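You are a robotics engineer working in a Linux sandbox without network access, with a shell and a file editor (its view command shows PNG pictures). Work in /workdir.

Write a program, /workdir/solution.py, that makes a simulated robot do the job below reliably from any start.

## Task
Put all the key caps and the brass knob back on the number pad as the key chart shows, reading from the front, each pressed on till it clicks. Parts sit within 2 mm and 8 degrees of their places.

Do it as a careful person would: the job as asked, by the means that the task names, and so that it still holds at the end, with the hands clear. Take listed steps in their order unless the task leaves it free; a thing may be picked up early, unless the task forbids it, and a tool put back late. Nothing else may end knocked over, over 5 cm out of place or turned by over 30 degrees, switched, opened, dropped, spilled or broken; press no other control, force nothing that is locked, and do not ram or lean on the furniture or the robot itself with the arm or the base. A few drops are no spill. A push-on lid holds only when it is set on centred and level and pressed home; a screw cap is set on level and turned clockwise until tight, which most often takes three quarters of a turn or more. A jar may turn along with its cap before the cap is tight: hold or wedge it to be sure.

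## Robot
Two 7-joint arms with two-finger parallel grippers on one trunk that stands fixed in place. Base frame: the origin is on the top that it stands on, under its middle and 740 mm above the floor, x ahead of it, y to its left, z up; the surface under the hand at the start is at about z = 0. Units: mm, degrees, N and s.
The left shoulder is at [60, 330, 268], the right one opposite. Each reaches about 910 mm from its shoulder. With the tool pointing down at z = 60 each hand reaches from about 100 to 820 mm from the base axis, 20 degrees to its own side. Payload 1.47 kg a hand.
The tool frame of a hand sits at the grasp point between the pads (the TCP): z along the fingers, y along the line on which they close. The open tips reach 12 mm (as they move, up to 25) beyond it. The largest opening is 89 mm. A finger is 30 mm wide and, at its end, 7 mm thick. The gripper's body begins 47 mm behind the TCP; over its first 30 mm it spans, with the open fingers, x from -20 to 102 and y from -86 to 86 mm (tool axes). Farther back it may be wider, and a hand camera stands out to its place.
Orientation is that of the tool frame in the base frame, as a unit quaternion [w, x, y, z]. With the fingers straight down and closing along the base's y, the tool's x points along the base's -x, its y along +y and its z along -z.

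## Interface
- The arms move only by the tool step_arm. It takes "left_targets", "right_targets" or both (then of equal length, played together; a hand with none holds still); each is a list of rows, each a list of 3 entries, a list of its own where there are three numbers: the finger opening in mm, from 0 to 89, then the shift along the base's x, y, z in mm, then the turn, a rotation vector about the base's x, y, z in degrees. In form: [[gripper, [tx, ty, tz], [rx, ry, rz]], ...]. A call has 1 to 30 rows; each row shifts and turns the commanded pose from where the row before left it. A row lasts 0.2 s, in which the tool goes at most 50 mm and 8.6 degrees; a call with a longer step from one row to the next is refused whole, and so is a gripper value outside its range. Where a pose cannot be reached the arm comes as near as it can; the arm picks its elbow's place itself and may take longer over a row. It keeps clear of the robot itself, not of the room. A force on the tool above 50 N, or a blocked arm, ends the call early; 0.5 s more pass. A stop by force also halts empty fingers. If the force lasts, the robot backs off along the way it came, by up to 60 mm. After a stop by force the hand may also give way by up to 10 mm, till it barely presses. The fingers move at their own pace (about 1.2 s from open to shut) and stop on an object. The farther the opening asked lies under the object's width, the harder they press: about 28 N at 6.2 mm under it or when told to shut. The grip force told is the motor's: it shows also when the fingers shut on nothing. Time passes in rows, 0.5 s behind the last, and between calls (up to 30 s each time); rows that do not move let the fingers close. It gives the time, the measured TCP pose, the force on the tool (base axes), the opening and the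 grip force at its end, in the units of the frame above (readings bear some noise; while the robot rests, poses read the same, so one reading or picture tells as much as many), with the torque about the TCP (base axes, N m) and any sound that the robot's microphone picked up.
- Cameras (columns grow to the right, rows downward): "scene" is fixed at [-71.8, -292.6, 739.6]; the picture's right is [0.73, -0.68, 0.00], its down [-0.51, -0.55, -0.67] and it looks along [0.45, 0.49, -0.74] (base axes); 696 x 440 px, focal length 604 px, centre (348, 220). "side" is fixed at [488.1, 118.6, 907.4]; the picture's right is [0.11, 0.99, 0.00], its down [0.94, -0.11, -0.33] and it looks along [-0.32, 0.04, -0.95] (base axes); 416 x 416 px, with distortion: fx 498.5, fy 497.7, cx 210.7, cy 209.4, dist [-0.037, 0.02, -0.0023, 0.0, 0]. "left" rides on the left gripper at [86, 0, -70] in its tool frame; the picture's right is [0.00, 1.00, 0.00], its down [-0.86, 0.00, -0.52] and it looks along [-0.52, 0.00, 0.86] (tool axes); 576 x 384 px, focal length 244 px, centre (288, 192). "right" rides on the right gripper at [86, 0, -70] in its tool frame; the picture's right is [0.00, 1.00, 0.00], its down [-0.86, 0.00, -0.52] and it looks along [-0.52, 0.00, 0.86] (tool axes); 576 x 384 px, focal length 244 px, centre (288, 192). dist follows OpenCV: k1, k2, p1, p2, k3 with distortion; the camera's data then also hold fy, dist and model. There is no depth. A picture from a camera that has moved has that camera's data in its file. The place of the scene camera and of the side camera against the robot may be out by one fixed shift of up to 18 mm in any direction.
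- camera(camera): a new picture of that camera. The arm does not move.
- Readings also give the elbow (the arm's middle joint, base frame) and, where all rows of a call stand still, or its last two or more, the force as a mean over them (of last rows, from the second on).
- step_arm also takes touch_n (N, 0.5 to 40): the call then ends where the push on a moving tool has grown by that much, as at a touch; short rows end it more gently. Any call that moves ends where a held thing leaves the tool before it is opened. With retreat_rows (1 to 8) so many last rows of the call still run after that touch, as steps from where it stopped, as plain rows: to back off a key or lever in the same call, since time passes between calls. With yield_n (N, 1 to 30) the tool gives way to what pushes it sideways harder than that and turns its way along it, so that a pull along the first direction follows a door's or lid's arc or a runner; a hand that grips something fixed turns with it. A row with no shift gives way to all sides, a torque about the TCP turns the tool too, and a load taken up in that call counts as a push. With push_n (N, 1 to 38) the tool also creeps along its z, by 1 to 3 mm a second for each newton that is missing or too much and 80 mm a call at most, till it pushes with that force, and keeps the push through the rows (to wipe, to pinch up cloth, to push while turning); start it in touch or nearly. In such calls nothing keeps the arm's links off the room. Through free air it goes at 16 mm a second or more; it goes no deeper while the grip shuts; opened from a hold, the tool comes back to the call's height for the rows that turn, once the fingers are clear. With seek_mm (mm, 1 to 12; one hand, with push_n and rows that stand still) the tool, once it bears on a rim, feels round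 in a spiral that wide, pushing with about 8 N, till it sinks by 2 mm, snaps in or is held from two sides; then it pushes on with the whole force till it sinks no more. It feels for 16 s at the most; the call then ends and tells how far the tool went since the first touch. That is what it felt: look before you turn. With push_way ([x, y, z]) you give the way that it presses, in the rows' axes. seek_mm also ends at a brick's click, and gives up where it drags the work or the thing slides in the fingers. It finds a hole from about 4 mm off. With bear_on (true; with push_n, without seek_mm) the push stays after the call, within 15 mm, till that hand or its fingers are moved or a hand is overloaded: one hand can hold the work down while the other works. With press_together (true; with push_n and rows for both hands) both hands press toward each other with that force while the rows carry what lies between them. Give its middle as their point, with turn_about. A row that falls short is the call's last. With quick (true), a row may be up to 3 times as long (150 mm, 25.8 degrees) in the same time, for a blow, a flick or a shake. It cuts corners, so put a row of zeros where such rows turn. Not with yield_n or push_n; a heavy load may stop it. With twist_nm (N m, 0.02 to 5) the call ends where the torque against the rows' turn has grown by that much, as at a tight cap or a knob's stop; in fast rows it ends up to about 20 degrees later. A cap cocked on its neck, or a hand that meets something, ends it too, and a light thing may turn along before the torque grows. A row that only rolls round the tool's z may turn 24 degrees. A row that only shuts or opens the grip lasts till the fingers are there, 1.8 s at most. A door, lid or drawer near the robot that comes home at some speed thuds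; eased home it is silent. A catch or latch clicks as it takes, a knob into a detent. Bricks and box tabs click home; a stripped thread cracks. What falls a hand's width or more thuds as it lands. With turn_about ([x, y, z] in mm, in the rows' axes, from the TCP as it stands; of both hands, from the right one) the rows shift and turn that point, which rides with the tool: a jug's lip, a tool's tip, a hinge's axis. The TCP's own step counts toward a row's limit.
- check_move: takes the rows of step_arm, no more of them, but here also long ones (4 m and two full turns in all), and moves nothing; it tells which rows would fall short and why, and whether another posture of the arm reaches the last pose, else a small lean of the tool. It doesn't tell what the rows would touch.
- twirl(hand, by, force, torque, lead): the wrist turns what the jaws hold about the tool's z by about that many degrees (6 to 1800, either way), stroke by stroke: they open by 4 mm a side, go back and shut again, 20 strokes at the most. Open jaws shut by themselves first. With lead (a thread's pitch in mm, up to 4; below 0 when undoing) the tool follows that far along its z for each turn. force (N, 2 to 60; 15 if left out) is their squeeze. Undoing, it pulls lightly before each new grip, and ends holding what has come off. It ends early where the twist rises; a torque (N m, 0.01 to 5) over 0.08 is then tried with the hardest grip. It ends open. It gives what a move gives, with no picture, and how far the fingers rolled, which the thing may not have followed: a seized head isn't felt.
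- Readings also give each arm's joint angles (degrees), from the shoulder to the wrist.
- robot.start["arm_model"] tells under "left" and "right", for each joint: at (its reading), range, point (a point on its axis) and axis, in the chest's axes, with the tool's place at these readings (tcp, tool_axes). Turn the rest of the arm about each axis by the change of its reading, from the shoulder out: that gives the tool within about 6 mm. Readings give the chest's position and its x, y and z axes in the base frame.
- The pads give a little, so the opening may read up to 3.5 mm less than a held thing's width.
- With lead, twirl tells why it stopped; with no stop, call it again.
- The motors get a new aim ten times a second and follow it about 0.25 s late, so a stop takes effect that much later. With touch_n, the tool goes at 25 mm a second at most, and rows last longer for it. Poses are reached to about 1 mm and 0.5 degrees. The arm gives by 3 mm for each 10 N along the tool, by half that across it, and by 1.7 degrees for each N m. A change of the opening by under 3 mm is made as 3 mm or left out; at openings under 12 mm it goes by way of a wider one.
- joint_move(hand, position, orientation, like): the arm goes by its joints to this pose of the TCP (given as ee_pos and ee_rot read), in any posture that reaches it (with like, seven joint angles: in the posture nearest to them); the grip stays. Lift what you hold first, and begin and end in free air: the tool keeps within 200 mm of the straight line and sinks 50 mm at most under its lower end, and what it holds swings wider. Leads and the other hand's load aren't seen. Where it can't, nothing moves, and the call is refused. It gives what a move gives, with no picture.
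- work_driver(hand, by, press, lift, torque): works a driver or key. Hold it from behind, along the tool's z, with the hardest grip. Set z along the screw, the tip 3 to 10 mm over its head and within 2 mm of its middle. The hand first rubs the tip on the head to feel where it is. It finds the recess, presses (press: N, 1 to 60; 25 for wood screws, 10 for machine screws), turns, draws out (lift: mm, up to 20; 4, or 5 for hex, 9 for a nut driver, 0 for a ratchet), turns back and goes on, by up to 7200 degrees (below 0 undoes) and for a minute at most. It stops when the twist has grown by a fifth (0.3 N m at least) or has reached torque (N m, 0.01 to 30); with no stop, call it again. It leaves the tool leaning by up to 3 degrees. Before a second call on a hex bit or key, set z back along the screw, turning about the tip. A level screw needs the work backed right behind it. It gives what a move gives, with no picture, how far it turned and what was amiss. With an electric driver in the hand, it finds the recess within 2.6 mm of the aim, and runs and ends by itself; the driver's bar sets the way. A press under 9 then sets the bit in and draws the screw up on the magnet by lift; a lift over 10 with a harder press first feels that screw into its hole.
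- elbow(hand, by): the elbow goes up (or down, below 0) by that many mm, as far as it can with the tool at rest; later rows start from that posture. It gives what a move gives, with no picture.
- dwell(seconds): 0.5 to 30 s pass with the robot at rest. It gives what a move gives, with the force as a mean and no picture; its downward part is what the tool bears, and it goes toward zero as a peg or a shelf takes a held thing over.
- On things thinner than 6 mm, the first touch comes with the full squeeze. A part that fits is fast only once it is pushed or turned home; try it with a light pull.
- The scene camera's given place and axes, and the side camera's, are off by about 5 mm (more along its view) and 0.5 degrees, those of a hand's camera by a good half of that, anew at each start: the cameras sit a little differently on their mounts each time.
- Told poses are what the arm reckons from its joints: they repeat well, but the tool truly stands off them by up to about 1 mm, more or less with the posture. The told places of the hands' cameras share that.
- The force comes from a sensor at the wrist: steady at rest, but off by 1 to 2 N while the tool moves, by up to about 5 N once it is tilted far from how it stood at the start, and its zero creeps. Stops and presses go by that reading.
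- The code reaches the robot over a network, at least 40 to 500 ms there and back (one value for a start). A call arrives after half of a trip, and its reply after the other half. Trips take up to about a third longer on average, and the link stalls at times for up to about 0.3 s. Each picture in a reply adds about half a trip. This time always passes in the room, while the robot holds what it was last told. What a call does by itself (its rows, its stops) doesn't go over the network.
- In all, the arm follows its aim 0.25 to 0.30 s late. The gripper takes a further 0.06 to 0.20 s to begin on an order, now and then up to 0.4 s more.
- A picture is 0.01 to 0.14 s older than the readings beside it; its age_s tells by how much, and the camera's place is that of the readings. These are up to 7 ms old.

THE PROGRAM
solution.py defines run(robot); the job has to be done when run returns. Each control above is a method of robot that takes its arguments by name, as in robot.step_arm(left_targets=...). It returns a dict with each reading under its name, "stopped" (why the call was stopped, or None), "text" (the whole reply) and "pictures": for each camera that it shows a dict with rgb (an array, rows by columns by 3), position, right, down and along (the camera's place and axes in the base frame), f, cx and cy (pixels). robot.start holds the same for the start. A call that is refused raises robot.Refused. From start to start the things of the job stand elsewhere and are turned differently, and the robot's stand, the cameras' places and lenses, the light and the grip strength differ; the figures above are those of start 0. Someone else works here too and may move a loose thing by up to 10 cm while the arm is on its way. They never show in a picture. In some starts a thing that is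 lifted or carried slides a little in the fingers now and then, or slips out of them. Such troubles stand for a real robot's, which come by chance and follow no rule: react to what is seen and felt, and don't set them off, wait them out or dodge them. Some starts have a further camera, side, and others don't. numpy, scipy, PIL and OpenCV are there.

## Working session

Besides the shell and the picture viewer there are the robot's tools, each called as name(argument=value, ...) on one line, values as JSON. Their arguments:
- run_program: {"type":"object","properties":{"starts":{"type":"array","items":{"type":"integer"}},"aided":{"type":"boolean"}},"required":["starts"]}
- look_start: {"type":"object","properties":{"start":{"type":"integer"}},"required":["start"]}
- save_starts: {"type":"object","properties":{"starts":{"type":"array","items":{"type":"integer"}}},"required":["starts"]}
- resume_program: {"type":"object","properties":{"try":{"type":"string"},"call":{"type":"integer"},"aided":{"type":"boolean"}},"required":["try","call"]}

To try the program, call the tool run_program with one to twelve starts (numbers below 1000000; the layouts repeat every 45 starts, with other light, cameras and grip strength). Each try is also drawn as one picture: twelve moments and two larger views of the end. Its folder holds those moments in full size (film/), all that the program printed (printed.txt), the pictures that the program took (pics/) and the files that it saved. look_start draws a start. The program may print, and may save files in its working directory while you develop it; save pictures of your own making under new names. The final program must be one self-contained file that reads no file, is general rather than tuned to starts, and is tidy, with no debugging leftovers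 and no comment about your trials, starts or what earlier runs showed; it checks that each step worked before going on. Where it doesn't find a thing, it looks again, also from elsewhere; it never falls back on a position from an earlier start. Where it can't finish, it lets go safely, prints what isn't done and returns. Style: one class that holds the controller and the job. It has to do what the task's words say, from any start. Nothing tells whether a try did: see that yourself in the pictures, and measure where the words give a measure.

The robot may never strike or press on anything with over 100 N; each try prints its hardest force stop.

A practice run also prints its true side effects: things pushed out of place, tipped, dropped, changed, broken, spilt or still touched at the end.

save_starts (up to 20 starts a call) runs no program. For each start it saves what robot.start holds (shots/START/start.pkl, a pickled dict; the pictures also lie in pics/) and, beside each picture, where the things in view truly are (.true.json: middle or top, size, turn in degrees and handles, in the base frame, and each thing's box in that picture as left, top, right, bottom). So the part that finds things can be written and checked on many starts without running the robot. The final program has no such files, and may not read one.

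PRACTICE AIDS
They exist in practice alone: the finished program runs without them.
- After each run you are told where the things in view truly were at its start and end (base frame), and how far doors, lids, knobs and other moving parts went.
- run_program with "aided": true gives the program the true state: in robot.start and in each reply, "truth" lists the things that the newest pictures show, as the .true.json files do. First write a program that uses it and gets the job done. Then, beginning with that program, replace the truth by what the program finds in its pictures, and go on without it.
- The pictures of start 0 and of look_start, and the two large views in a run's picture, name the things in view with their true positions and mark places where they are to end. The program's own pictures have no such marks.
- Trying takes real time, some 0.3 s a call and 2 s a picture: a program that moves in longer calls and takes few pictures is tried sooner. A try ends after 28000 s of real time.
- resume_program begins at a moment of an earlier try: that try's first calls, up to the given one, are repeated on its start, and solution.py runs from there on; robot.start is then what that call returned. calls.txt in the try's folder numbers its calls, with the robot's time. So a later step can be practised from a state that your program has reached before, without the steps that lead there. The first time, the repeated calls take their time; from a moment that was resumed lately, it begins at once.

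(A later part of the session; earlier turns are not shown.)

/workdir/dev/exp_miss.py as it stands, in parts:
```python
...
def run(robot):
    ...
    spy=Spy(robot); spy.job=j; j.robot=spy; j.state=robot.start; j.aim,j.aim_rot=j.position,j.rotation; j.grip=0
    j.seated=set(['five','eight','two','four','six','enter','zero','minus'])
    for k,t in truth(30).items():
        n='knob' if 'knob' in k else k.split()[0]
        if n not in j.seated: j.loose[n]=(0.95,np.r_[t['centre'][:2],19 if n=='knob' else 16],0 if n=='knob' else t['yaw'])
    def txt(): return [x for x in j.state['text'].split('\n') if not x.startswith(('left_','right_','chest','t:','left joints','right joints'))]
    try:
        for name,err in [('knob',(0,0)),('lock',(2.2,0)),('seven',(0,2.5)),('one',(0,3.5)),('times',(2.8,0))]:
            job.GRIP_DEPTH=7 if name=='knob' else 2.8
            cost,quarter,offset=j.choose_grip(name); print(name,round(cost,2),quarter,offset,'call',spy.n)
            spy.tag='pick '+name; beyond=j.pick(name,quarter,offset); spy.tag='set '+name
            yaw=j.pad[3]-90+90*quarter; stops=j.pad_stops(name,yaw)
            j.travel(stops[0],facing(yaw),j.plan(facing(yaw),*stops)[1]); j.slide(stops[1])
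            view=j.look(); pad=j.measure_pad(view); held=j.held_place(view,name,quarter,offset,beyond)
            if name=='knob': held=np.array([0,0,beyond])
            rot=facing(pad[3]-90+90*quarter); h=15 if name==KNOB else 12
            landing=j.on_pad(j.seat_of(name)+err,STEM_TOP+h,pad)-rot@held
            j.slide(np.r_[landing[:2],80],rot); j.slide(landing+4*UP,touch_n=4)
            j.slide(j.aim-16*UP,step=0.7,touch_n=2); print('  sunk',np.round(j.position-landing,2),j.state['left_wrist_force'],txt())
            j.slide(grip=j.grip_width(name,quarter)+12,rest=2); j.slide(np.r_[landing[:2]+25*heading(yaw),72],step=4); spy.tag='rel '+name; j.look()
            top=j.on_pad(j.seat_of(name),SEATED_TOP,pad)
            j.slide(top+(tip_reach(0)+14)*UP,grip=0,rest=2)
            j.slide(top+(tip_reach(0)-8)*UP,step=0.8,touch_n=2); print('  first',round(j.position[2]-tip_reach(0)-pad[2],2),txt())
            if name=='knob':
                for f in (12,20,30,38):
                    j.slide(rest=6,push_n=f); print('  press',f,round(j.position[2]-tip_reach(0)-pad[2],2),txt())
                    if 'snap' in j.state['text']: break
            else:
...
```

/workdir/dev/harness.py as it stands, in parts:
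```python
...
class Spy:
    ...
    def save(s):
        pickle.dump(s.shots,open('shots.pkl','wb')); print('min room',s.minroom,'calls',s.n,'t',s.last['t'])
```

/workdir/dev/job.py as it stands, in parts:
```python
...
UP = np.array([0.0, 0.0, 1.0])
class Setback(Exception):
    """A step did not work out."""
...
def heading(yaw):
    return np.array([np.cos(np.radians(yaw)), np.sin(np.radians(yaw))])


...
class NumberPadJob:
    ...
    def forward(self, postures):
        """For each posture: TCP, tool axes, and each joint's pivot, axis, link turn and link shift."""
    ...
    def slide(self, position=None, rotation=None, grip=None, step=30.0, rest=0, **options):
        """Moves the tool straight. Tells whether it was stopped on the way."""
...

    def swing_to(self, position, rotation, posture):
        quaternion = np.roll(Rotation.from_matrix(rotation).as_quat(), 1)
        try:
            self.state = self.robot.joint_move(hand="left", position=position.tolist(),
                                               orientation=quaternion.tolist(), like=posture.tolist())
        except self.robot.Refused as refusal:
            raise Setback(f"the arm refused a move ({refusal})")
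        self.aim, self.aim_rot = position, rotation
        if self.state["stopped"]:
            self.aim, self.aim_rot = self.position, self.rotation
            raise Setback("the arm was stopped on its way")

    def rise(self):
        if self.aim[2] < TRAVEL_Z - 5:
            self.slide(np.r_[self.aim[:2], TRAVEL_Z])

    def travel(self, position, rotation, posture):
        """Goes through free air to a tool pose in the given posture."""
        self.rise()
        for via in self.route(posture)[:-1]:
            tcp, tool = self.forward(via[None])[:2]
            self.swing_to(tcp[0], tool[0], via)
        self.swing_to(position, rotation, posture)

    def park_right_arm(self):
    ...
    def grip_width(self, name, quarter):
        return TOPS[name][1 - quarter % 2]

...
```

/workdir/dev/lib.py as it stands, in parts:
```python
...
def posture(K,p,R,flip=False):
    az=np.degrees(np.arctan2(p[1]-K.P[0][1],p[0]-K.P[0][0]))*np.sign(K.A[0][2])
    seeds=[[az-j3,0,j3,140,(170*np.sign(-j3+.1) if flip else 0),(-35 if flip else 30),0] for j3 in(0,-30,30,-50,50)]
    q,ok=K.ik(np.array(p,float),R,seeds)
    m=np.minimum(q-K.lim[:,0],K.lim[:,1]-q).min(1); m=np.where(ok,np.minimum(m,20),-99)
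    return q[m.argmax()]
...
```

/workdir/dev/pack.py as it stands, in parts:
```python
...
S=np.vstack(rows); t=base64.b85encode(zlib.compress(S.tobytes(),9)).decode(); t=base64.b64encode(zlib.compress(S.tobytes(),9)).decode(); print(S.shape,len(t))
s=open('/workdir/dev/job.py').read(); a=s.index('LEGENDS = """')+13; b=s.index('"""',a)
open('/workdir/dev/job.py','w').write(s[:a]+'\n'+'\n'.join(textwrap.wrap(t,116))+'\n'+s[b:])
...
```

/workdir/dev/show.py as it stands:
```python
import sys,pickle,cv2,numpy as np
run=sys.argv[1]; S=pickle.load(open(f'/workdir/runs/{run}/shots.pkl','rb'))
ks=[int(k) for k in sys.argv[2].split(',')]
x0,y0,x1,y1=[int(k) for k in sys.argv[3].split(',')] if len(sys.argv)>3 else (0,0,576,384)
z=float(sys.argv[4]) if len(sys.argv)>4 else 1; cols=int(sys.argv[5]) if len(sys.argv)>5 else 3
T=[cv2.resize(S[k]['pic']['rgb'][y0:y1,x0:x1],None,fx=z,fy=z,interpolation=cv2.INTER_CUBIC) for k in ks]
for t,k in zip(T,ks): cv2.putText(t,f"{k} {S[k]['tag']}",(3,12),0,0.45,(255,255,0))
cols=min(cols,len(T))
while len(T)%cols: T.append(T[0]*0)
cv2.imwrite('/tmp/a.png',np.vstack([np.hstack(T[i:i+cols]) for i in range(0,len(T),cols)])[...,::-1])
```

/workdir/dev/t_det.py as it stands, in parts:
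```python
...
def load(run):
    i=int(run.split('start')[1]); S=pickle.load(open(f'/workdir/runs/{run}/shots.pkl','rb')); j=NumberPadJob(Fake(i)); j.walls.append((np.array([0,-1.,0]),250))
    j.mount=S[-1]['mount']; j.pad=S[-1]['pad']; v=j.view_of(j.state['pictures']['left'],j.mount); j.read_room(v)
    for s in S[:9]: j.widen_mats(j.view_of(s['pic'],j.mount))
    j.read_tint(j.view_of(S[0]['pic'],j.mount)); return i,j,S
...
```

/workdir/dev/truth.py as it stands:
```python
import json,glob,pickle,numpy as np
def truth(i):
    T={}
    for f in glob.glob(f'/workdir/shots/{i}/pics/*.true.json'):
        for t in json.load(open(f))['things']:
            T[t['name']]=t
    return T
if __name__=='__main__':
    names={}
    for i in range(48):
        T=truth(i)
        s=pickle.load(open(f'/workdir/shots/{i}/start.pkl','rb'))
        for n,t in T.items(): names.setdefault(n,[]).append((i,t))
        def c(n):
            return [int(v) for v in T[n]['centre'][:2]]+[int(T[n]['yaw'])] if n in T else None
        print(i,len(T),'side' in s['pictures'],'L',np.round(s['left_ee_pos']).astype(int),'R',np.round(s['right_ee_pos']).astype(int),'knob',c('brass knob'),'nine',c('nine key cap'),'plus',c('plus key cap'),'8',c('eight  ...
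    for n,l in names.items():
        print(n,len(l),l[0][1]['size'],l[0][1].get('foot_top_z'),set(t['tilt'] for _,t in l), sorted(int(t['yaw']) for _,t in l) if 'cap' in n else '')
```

resume_program(try="013_start30", call=164, aided=true)

```text
start 30: the program ran to its end; ended at 314 s after 22 calls; force stops 0; side effects: none; picture: runs/020_start30/film.png
truly, at the start (base frame, mm): brass knob middle [254.0, -52.0, 12.0], turned 86.0 degrees; lock key cap middle [351.0, 340.0, 10.0], turned -115.0 degrees; divide key cap middle [323.0, -11.0, 10.0], turned -100.0 degrees; times key cap middle [404.0, 279.0, 10.0], turned -105.0 degrees; minus key cap middle [389.0, -16.0, 10.0], turned -89.0 degrees; seven key cap middle [319.0, -57.0, 10.0], turned 176.0 degrees; eight key cap middle [385.0, -62.0, 10.0], turned -4.0 degrees; nine key cap middle [434.0, 332.0, 10.0], turned -63.0 degrees; plus key cap middle [288.0, 357.0, 10.0], turned -105.0 degrees; four key cap middle [276.0, 313.0, 10.0], turned -99.0 degrees; five key cap middle [257.0, -6.0, 10.0], turned -84.0 degrees; six key cap middle [340.0, 296.0, 10.0], turned -93.0 degrees; one key cap middle [326.0, 35.0, 10.0], turned -86.0 degrees; two key cap middle [392.0, 234.0, 10.0], turned -113.0 degrees; three key cap middle [406.0, 37.0, 10.0], turned 93.0 degrees; enter key cap middle [260.0, 40.0, 10.0], turned -94.0 degrees
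truly, at the end (base frame, mm): brass knob middle [254.0, -52.0, 12.0], turned 86.0 degrees; lock key cap middle [351.0, 340.0, 10.0], turned -115.0 degrees; divide key cap middle [323.0, -11.0, 10.0], turned -100.0 degrees; times key cap middle [404.0, 279.0, 10.0], turned -105.0 degrees; minus key cap middle [389.0, -16.0, 10.0], turned -89.0 degrees; seven key cap middle [319.0, -57.0, 10.0], turned 176.0 degrees; eight key cap middle [339.0, 142.0, 31.0], turned -94.0 degrees; nine key cap middle [434.0, 332.0, 10.0], turned -63.0 degrees; plus key cap middle [288.0, 357.0, 10.0], turned -105.0 degrees; four key cap middle [321.0, 162.0, 32.0], turned -94.0 degrees; five key cap middle [320.0, 143.0, 31.0], turned -94.0 degrees; six key cap middle [340.0, 296.0, 10.0], turned -93.0 degrees; one key cap middle [326.0, 35.0, 10.0], turned -86.0 degrees; two key cap middle [301.0, 145.0, 31.0], turned -94.0 degrees; three key cap middle [406.0, 37.0, 10.0], turned 93.0 degrees; enter key cap middle [260.0, 40.0, 10.0], turned -94.0 degrees
0.22018682491323238 [114.52 123.42  23.25  91.96]
[{'name': 'four key cap', 'centre': [323.0, 161.0, 32.0], 'size': [18.0, 18.0, 12.0], 'yaw': -94.0, 'tilt': 0, 'foot_top_z': [26.0, 38.0]}]
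0.33444791115861344 [ 80.24 152.75  27.06  91.96]
[{'name': 'four key cap', 'centre': [323.0, 161.0, 32.0], 'size': [18.0, 18.0, 12.0], 'yaw': -94.0, 'tilt': 0, 'foot_top_z': [26.0, 38.0]}]
[321.9 168.5  57.7] [1.2, -0.1, -2.8] 16.8 False
[322.  168.5  58.8] [1.2, 0.1, -3.9] 16.8 False
[322.2 168.5  59.7] [1.4, 0.2, -4.5] 16.8 False
[322.1 168.9  60.7] [1.3, 0.3, -4.7] 16.8 False
[321.6 167.8  61.5] [1.6, 0.1, -4.5] 16.8 False
[322.  168.   62.2] [1.9, -0.2, -4.4] 16.8 False
min room 39 calls 22 t 314.2
```

```bash
cd /workdir && python dev/show.py 020_start30 0,1 188,60,388,260 3.6
```

```text
(no output)
```

View /tmp/a.png

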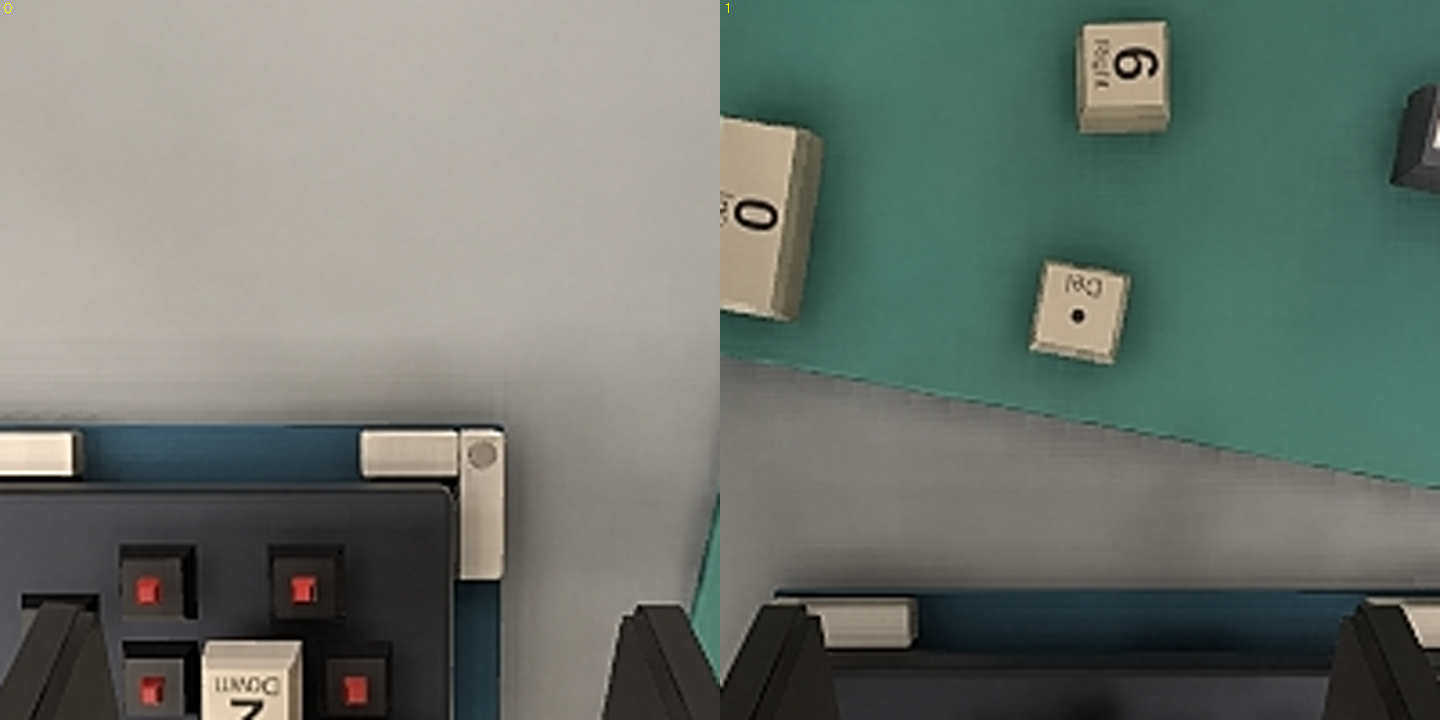

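```bash
cd /workdir && cat > solution.py <<'E'
import sys
sys.path.insert(0,'/workdir/dev')
from job import *
from harness import Spy
import t_det
def run(robot):
    i,j,S=t_det.load('013_start30')
    spy=Spy(robot); spy.job=j; j.robot=spy; j.state=robot.start; j.aim,j.aim_rot=j.position,j.rotation; j.grip=0
    def tr():
        for c in ('side','scene','right'):
            try:
                r=robot.camera(camera=c); t=[t for t in r['truth'] if 'four' in str(t)]
                if t: return t[0]['centre'],t[0]['tilt']
            except Exception as e: pass
    try:
        print(tr())
        j.slide(j.aim-3*UP)
        for k in range(12):
            j.slide(j.aim-0.8*UP); print(j.position,j.state['left_wrist_force'],'snap' in j.state['text'],tr() if k>3 else '')
            if j.state['left_wrist_force'][2]>13: break
        j.rise()
    finally: spy.save()
E
```

```text
(no output)
```

resume_program(try="013_start30", call=159, aided=true)

```text
start 30: the program ran to its end; ended at 282 s after 23 calls; force stops 0; side effects: none; picture: runs/021_start30/film.png
truly, at the start (base frame, mm): brass knob middle [254.0, -52.0, 12.0], turned 86.0 degrees; lock key cap middle [351.0, 340.0, 10.0], turned -115.0 degrees; divide key cap middle [323.0, -11.0, 10.0], turned -100.0 degrees; times key cap middle [404.0, 279.0, 10.0], turned -105.0 degrees; minus key cap middle [389.0, -16.0, 10.0], turned -89.0 degrees; seven key cap middle [319.0, -57.0, 10.0], turned 176.0 degrees; eight key cap middle [385.0, -62.0, 10.0], turned -4.0 degrees; nine key cap middle [434.0, 332.0, 10.0], turned -63.0 degrees; plus key cap middle [288.0, 357.0, 10.0], turned -105.0 degrees; four key cap middle [276.0, 313.0, 10.0], turned -99.0 degrees; five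 key cap middle [257.0, -6.0, 10.0], turned -84.0 degrees; six key cap middle [340.0, 296.0, 10.0], turned -93.0 degrees; one key cap middle [326.0, 35.0, 10.0], turned -86.0 degrees; two key cap middle [392.0, 234.0, 10.0], turned -113.0 degrees; three key cap middle [406.0, 37.0, 10.0], turned 93.0 degrees; enter key cap middle [260.0, 40.0, 10.0], turned -94.0 degrees
truly, at the end (base frame, mm): brass knob middle [254.0, -52.0, 12.0], turned 86.0 degrees; lock key cap middle [351.0, 340.0, 10.0], turned -115.0 degrees; divide key cap middle [323.0, -11.0, 10.0], turned -100.0 degrees; times key cap middle [404.0, 279.0, 10.0], turned -105.0 degrees; minus key cap middle [389.0, -16.0, 10.0], turned -89.0 degrees; seven key cap middle [319.0, -57.0, 10.0], turned 176.0 degrees; eight key cap middle [341.0, 141.0, 31.0], turned -94.0 degrees; nine key cap middle [434.0, 332.0, 10.0], turned -63.0 degrees; plus key cap middle [288.0, 357.0, 10.0], turned -105.0 degrees; four key cap middle [323.0, 162.0, 31.0], turned -94.0 degrees; five key cap middle [322.0, 143.0, 31.0], turned -94.0 degrees; six key cap middle [340.0, 296.0, 10.0], turned -93.0 degrees; one key cap middle [326.0, 35.0, 10.0], turned -86.0 degrees; two key cap middle [303.0, 144.0, 31.0], turned -95.0 degrees; three key cap middle [406.0, 37.0, 10.0], turned 93.0 degrees; enter key cap middle [260.0, 40.0, 10.0], turned -94.0 degrees
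([323.0, 161.0, 32.0], 0)
[322.8 159.8  66.5] [1.0, 0.2, 0.0] False 
[322.8 159.8  66.5] [1.1, 0.0, 0.1] False 
[322.7 160.   65.5] [1.1, 0.1, -0.5] False 
[322.7 160.2  64.2] [1.1, 0.3, -0.2] False 
[322.8 159.8  63.2] [0.8, 0.2, -0.1] False ([323.0, 161.0, 32.0], 0)
[322.7 159.8  63.2] [1.0, 0.3, -0.1] False ([323.0, 161.0, 32.0], 0)
[322.9 159.7  63. ] [0.9, 0.3, 2.4] False ([323.0, 161.0, 32.0], 0)
[323.1 159.7  62.9] [0.2, 0.8, 5.1] False ([323.0, 161.0, 32.0], 0)
[323.1 159.7  62.9] [0.1, 0.7, 5.2] False ([323.0, 161.0, 32.0], 0)
[323.  159.7  62.8] [0.8, 0.6, 7.8] False ([323.0, 161.0, 32.0], 0)
[323.2 160.   62. ] [-0.8, 0.0, 8.6] True ([323.0, 162.0, 31.0], 0)
[323.1 159.9  62. ] [0.3, 1.3, 10.7] False ([323.0, 162.0, 31.0], 0)
min room 99 calls 14 t 281.6
```

```bash
cd /workdir && python - <<'E'
s=open('dev/job.py').read()
a=s.index("    def swing_to("); b=s.index("    def rise(")
s=s[:a]+'''    def swing_to(self, posture, position=None, rotation=None):
        """Moves by the joints, in shorter stages where a long one is refused."""
        if position is None:
            position, rotation = (part[0] for part in self.forward(posture[None])[:2])
        quaternion = np.roll(Rotation.from_matrix(rotation).as_quat(), 1)
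        try:
            self.state = self.robot.joint_move(hand="left", position=position.tolist(),
                                               orientation=quaternion.tolist(), like=posture.tolist())
        except self.robot.Refused as refusal:
            if np.abs(posture - self.joints).max() < 14:
                raise Setback(f"the arm refused a move ({refusal})")
            self.swing_to((posture + self.joints) / 2)
            self.swing_to(posture, position, rotation)
        self.aim, self.aim_rot = position, rotation
        if self.state["stopped"]:
            self.aim, self.aim_rot = self.position, self.rotation
            raise Setback("the arm was stopped on its way")

'''+s[b:]
s=s.replace('''            tcp, tool = self.forward(via[None])[:2]
            self.swing_to(tcp[0], tool[0], via)
        self.swing_to(position, rotation, posture)
''','''            self.swing_to(via)
        self.swing_to(posture, position, rotation)
''')
open('dev/job.py','w').write(s)
s=open('dev/exp_miss.py').read()
s=s.replace("job.GRIP_DEPTH=7","job.GRIP_DEPTH=8")
s=s.replace("            j.slide(grip=j.grip_width(name,quarter)+12","""            if name=='knob':
                j.slide(rest=6,push_n=22,seek_mm=3); print('  seek',np.round(j.position-landing,2),j.state['left_wrist_force'],txt())
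                j.slide(rest=1); print(np.round(j.position-landing,2),j.state['left_wrist_force']); j.aim=j.position
            j.slide(grip=j.grip_width(name,quarter)+12""")
s=s.replace("j.slide(np.r_[landing[:2]+25*heading(yaw),72],step=4)","print('  open',np.round(j.position-landing,2),j.state['left_wrist_force']); j.aim=j.position; j.slide(np.r_[landing[:2],75]); j.slide(np.r_[landing[:2]+25*heading(yaw),75])")
open('solution.py','w').write(s); open('dev/exp_miss.py','w').write(s)
E
```

```text
(no output)
```

resume_program(try="013_start30", call=281, aided=true)

```text
start 30: the program ran to its end; ended at 740 s after 163 calls; force stops 0; side effects: none; picture: runs/022_start30/film.png
truly, at the start (base frame, mm): brass knob middle [254.0, -52.0, 12.0], turned 86.0 degrees; lock key cap middle [351.0, 340.0, 10.0], turned -115.0 degrees; divide key cap middle [323.0, -11.0, 10.0], turned -100.0 degrees; times key cap middle [404.0, 279.0, 10.0], turned -105.0 degrees; minus key cap middle [389.0, -16.0, 10.0], turned -89.0 degrees; seven key cap middle [319.0, -57.0, 10.0], turned 176.0 degrees; eight key cap middle [385.0, -62.0, 10.0], turned -4.0 degrees; nine key cap middle [434.0, 332.0, 10.0], turned -63.0 degrees; plus key cap middle [288.0, 357.0, 10.0], turned -105.0 degrees; four key cap middle [276.0, 313.0, 10.0], turned -99.0 degrees; five key cap middle [257.0, -6.0, 10.0], turned -84.0 degrees; six key cap middle [340.0, 296.0, 10.0], turned -93.0 degrees; one key cap middle [326.0, 35.0, 10.0], turned -86.0 degrees; two key cap middle [392.0, 234.0, 10.0], turned -113.0 degrees; three key cap middle [406.0, 37.0, 10.0], turned 93.0 degrees; enter key cap middle [260.0, 40.0, 10.0], turned -94.0 degrees
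truly, at the end (base frame, mm): brass knob middle [382.0, 101.0, 30.0], turned -9.0 degrees; lock key cap middle [392.0, 173.0, 25.0], turned -58.0 degrees; divide key cap middle [323.0, -11.0, 10.0], turned -100.0 degrees; times key cap middle [381.0, 127.0, 25.0], turned -65.0 degrees; minus key cap middle [356.0, 103.0, 31.0], turned -94.0 degrees; seven key cap middle [341.0, 161.0, 31.0], turned -92.0 degrees; eight key cap middle [339.0, 142.0, 31.0], turned -94.0 degrees; nine key cap middle [434.0, 332.0, 10.0], turned -63.0 degrees; plus key cap middle [288.0, 357.0, 10.0], turned -105.0 degrees; four key cap middle [322.0, 162.0, 32.0], turned -94.0 degrees; five key cap middle [320.0, 144.0, 31.0], turned -94.0 degrees; six key cap middle [319.0, 125.0, 31.0], turned -94.0 degrees; one key cap middle [311.0, 227.0, 9.0], turned -173.0 degrees; two key cap middle [301.0, 145.0, 31.0], turned -94.0 degrees; three key cap middle [406.0, 37.0, 10.0], turned 93.0 degrees; enter key cap middle [289.0, 108.0, 31.0], turned -94.0 degrees
in, or is held from two sides; the commanded pose is now the measured one']
[357.2 156.8  74.1]
seven 0.21 1 0 call 72
   top 17.54 depth 2.52 opening 15.3
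   pad 10 [ 0.58  0.04  0.06 -0.5 ] 0.21
   yaw in hand 0.1   held 0.62 [ 1.55  0.03 22.46] 15.3
  sunk [ 0.6  -0.74 -0.27] [0.8, 0.4, 0.7] ["stopped in row 8 (left hand): the force on the tool changed by as much as was asked; the commanded pose now lies on the row's line, as far along as the tool got"]
  open [ 0.6  -0.64 -0.37] [0.4, 1.0, -0.1]
  first 38.33 ["stopped in row 18 (left hand): the force on the tool changed by as much as was asked; the commanded pose now lies on the row's line, as far along as the tool got"]
  seek [ 2.85 -0.51  0.23] ['the left tool went since the first touch: [3.5, -0.3, -1.0]', 'heard: snap', 'stopped in row 7 (left hand): it sank and bears again, or is held from two sides; the commanded pose is now the measured one']
[343.9 159.6  82.1]
one 0.12 1 0 call 99
   top 16.94 depth 2.72 opening 15.3
   pad 10 [-0.01  0.33 -0.17  0.36] 0.21
   yaw in hand 0.4   held 0.71 [ 0.11 -0.02 22.26] 15.3
  sunk [ 0.48 -0.18  0.37] [0.8, 0.9, 0.1] ["stopped in row 8 (left hand): the force on the tool changed by as much as was asked; the commanded pose now lies on the row's line, as far along as the tool got"]
  open [ 0.48 -0.18  0.37] [0.8, 0.9, 0.0]
  first 38.67 ["stopped in row 18 (left hand): the force on the tool changed by as much as was asked; the commanded pose now lies on the row's line, as far along as the tool got"]
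  seek [-10.66  -1.87   0.37] ['the left tool went since the first touch: [-9.9, -1.6, -1.1]']
[289.2 163.6  79.1]
times 0.1 1 0 call 130
   top 16.74 depth 3.52 opening 15.9
   pad 9 [-0.43  0.34 -0.14  0.02] 0.21
   yaw in hand -0.2   held 0.95 [ 0.73 -0.2  21.46] 15.9
  sunk [-0.06 -0.1   0.33] [0.5, 1.0, -0.1] ["stopped in row 7 (left hand): the force on the tool changed by as much as was asked; the commanded pose now lies on the row's line, as far along as the tool got"]
  open [-0.06 -0.1   0.33] [0.9, 1.1, -0.3]
  first 37.43 ["stopped in row 20 (left hand): the force on the tool changed by as much as was asked; the commanded pose now lies on the row's line, as far along as the tool got"]
  seek [-4.62 -3.77 -7.27] ['the left tool went since the first touch: [-4.7, -3.4, -7.2]', 'stopped in row 7 (left hand): it sank and bears again, or is held from two sides; the commanded pose is now the measured one']
[351.8 117.1  74.8]
min room 44 calls 161 t 739.4
```

```bash
cd /workdir && head -19 runs/022_start30/printed.txt | cut -c1-260; python dev/show.py 022_start30 2,3,6,7,10,11,14,15,18,19 178,80,398,300 1.45 5
```

```text
knob 0.34 1 0 call 0
   top 20.54 depth 7.84 opening 20.1
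   pad 10 [ 1.   -0.69  0.01 -0.12] 0.21
   held 0.97 [ 1.71  0.15 17.16] 20.1
  sunk [ 0.24  0.48 -5.22] [0.6, 0.6, -0.3] ["stopped in row 15 (left hand): the force on the tool changed by as much as was asked; the commanded pose now lies on the row's line, as far along as the tool got"]
  seek [-2.36  1.48 -5.42] [0.5, 0.4, 1.8] ['the left tool went since the first touch: [-2.8, 1.4, 0.2]', 'stopped in row 7 (left hand): it sank and bears again, or is held from two sides; the commanded pose is now the measured one']
[-2.26  1.58 -5.42] [0.8, 0.4, 1.7]
  open [-2.26  1.78 -6.32] [0.7, 0.7, -0.3]
  first 38.98 ["stopped in row 18 (left hand): the force on the tool changed by as much as was asked; the commanded pose now lies on the row's line, as far along as the tool got"]
  press 12 38.58 []
  press 20 38.08 []
  press 30 37.68 ['heard: snap']
[383.5  98.2  69.3]
lock 0.59 1 0 call 35
   top 16.04 depth 2.72 opening 15.3
   pad 10 [-0.16  0.94  0.06 -0.14] 0.2
   yaw in hand 0.3   held 0.86 [ 0.63  0.18 22.26] 15.3
  sunk [ 0.35 -0.55  0.53] [0.8, 0.3, 0.1] ["stopped in row 8 (left hand): the force on the tool changed by as much as was asked; the commanded pose now lies on the row's line, as far along as the tool got"]
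  open [ 0.35 -0.55  0.43] [0.7, 0.8, -0.3]
```

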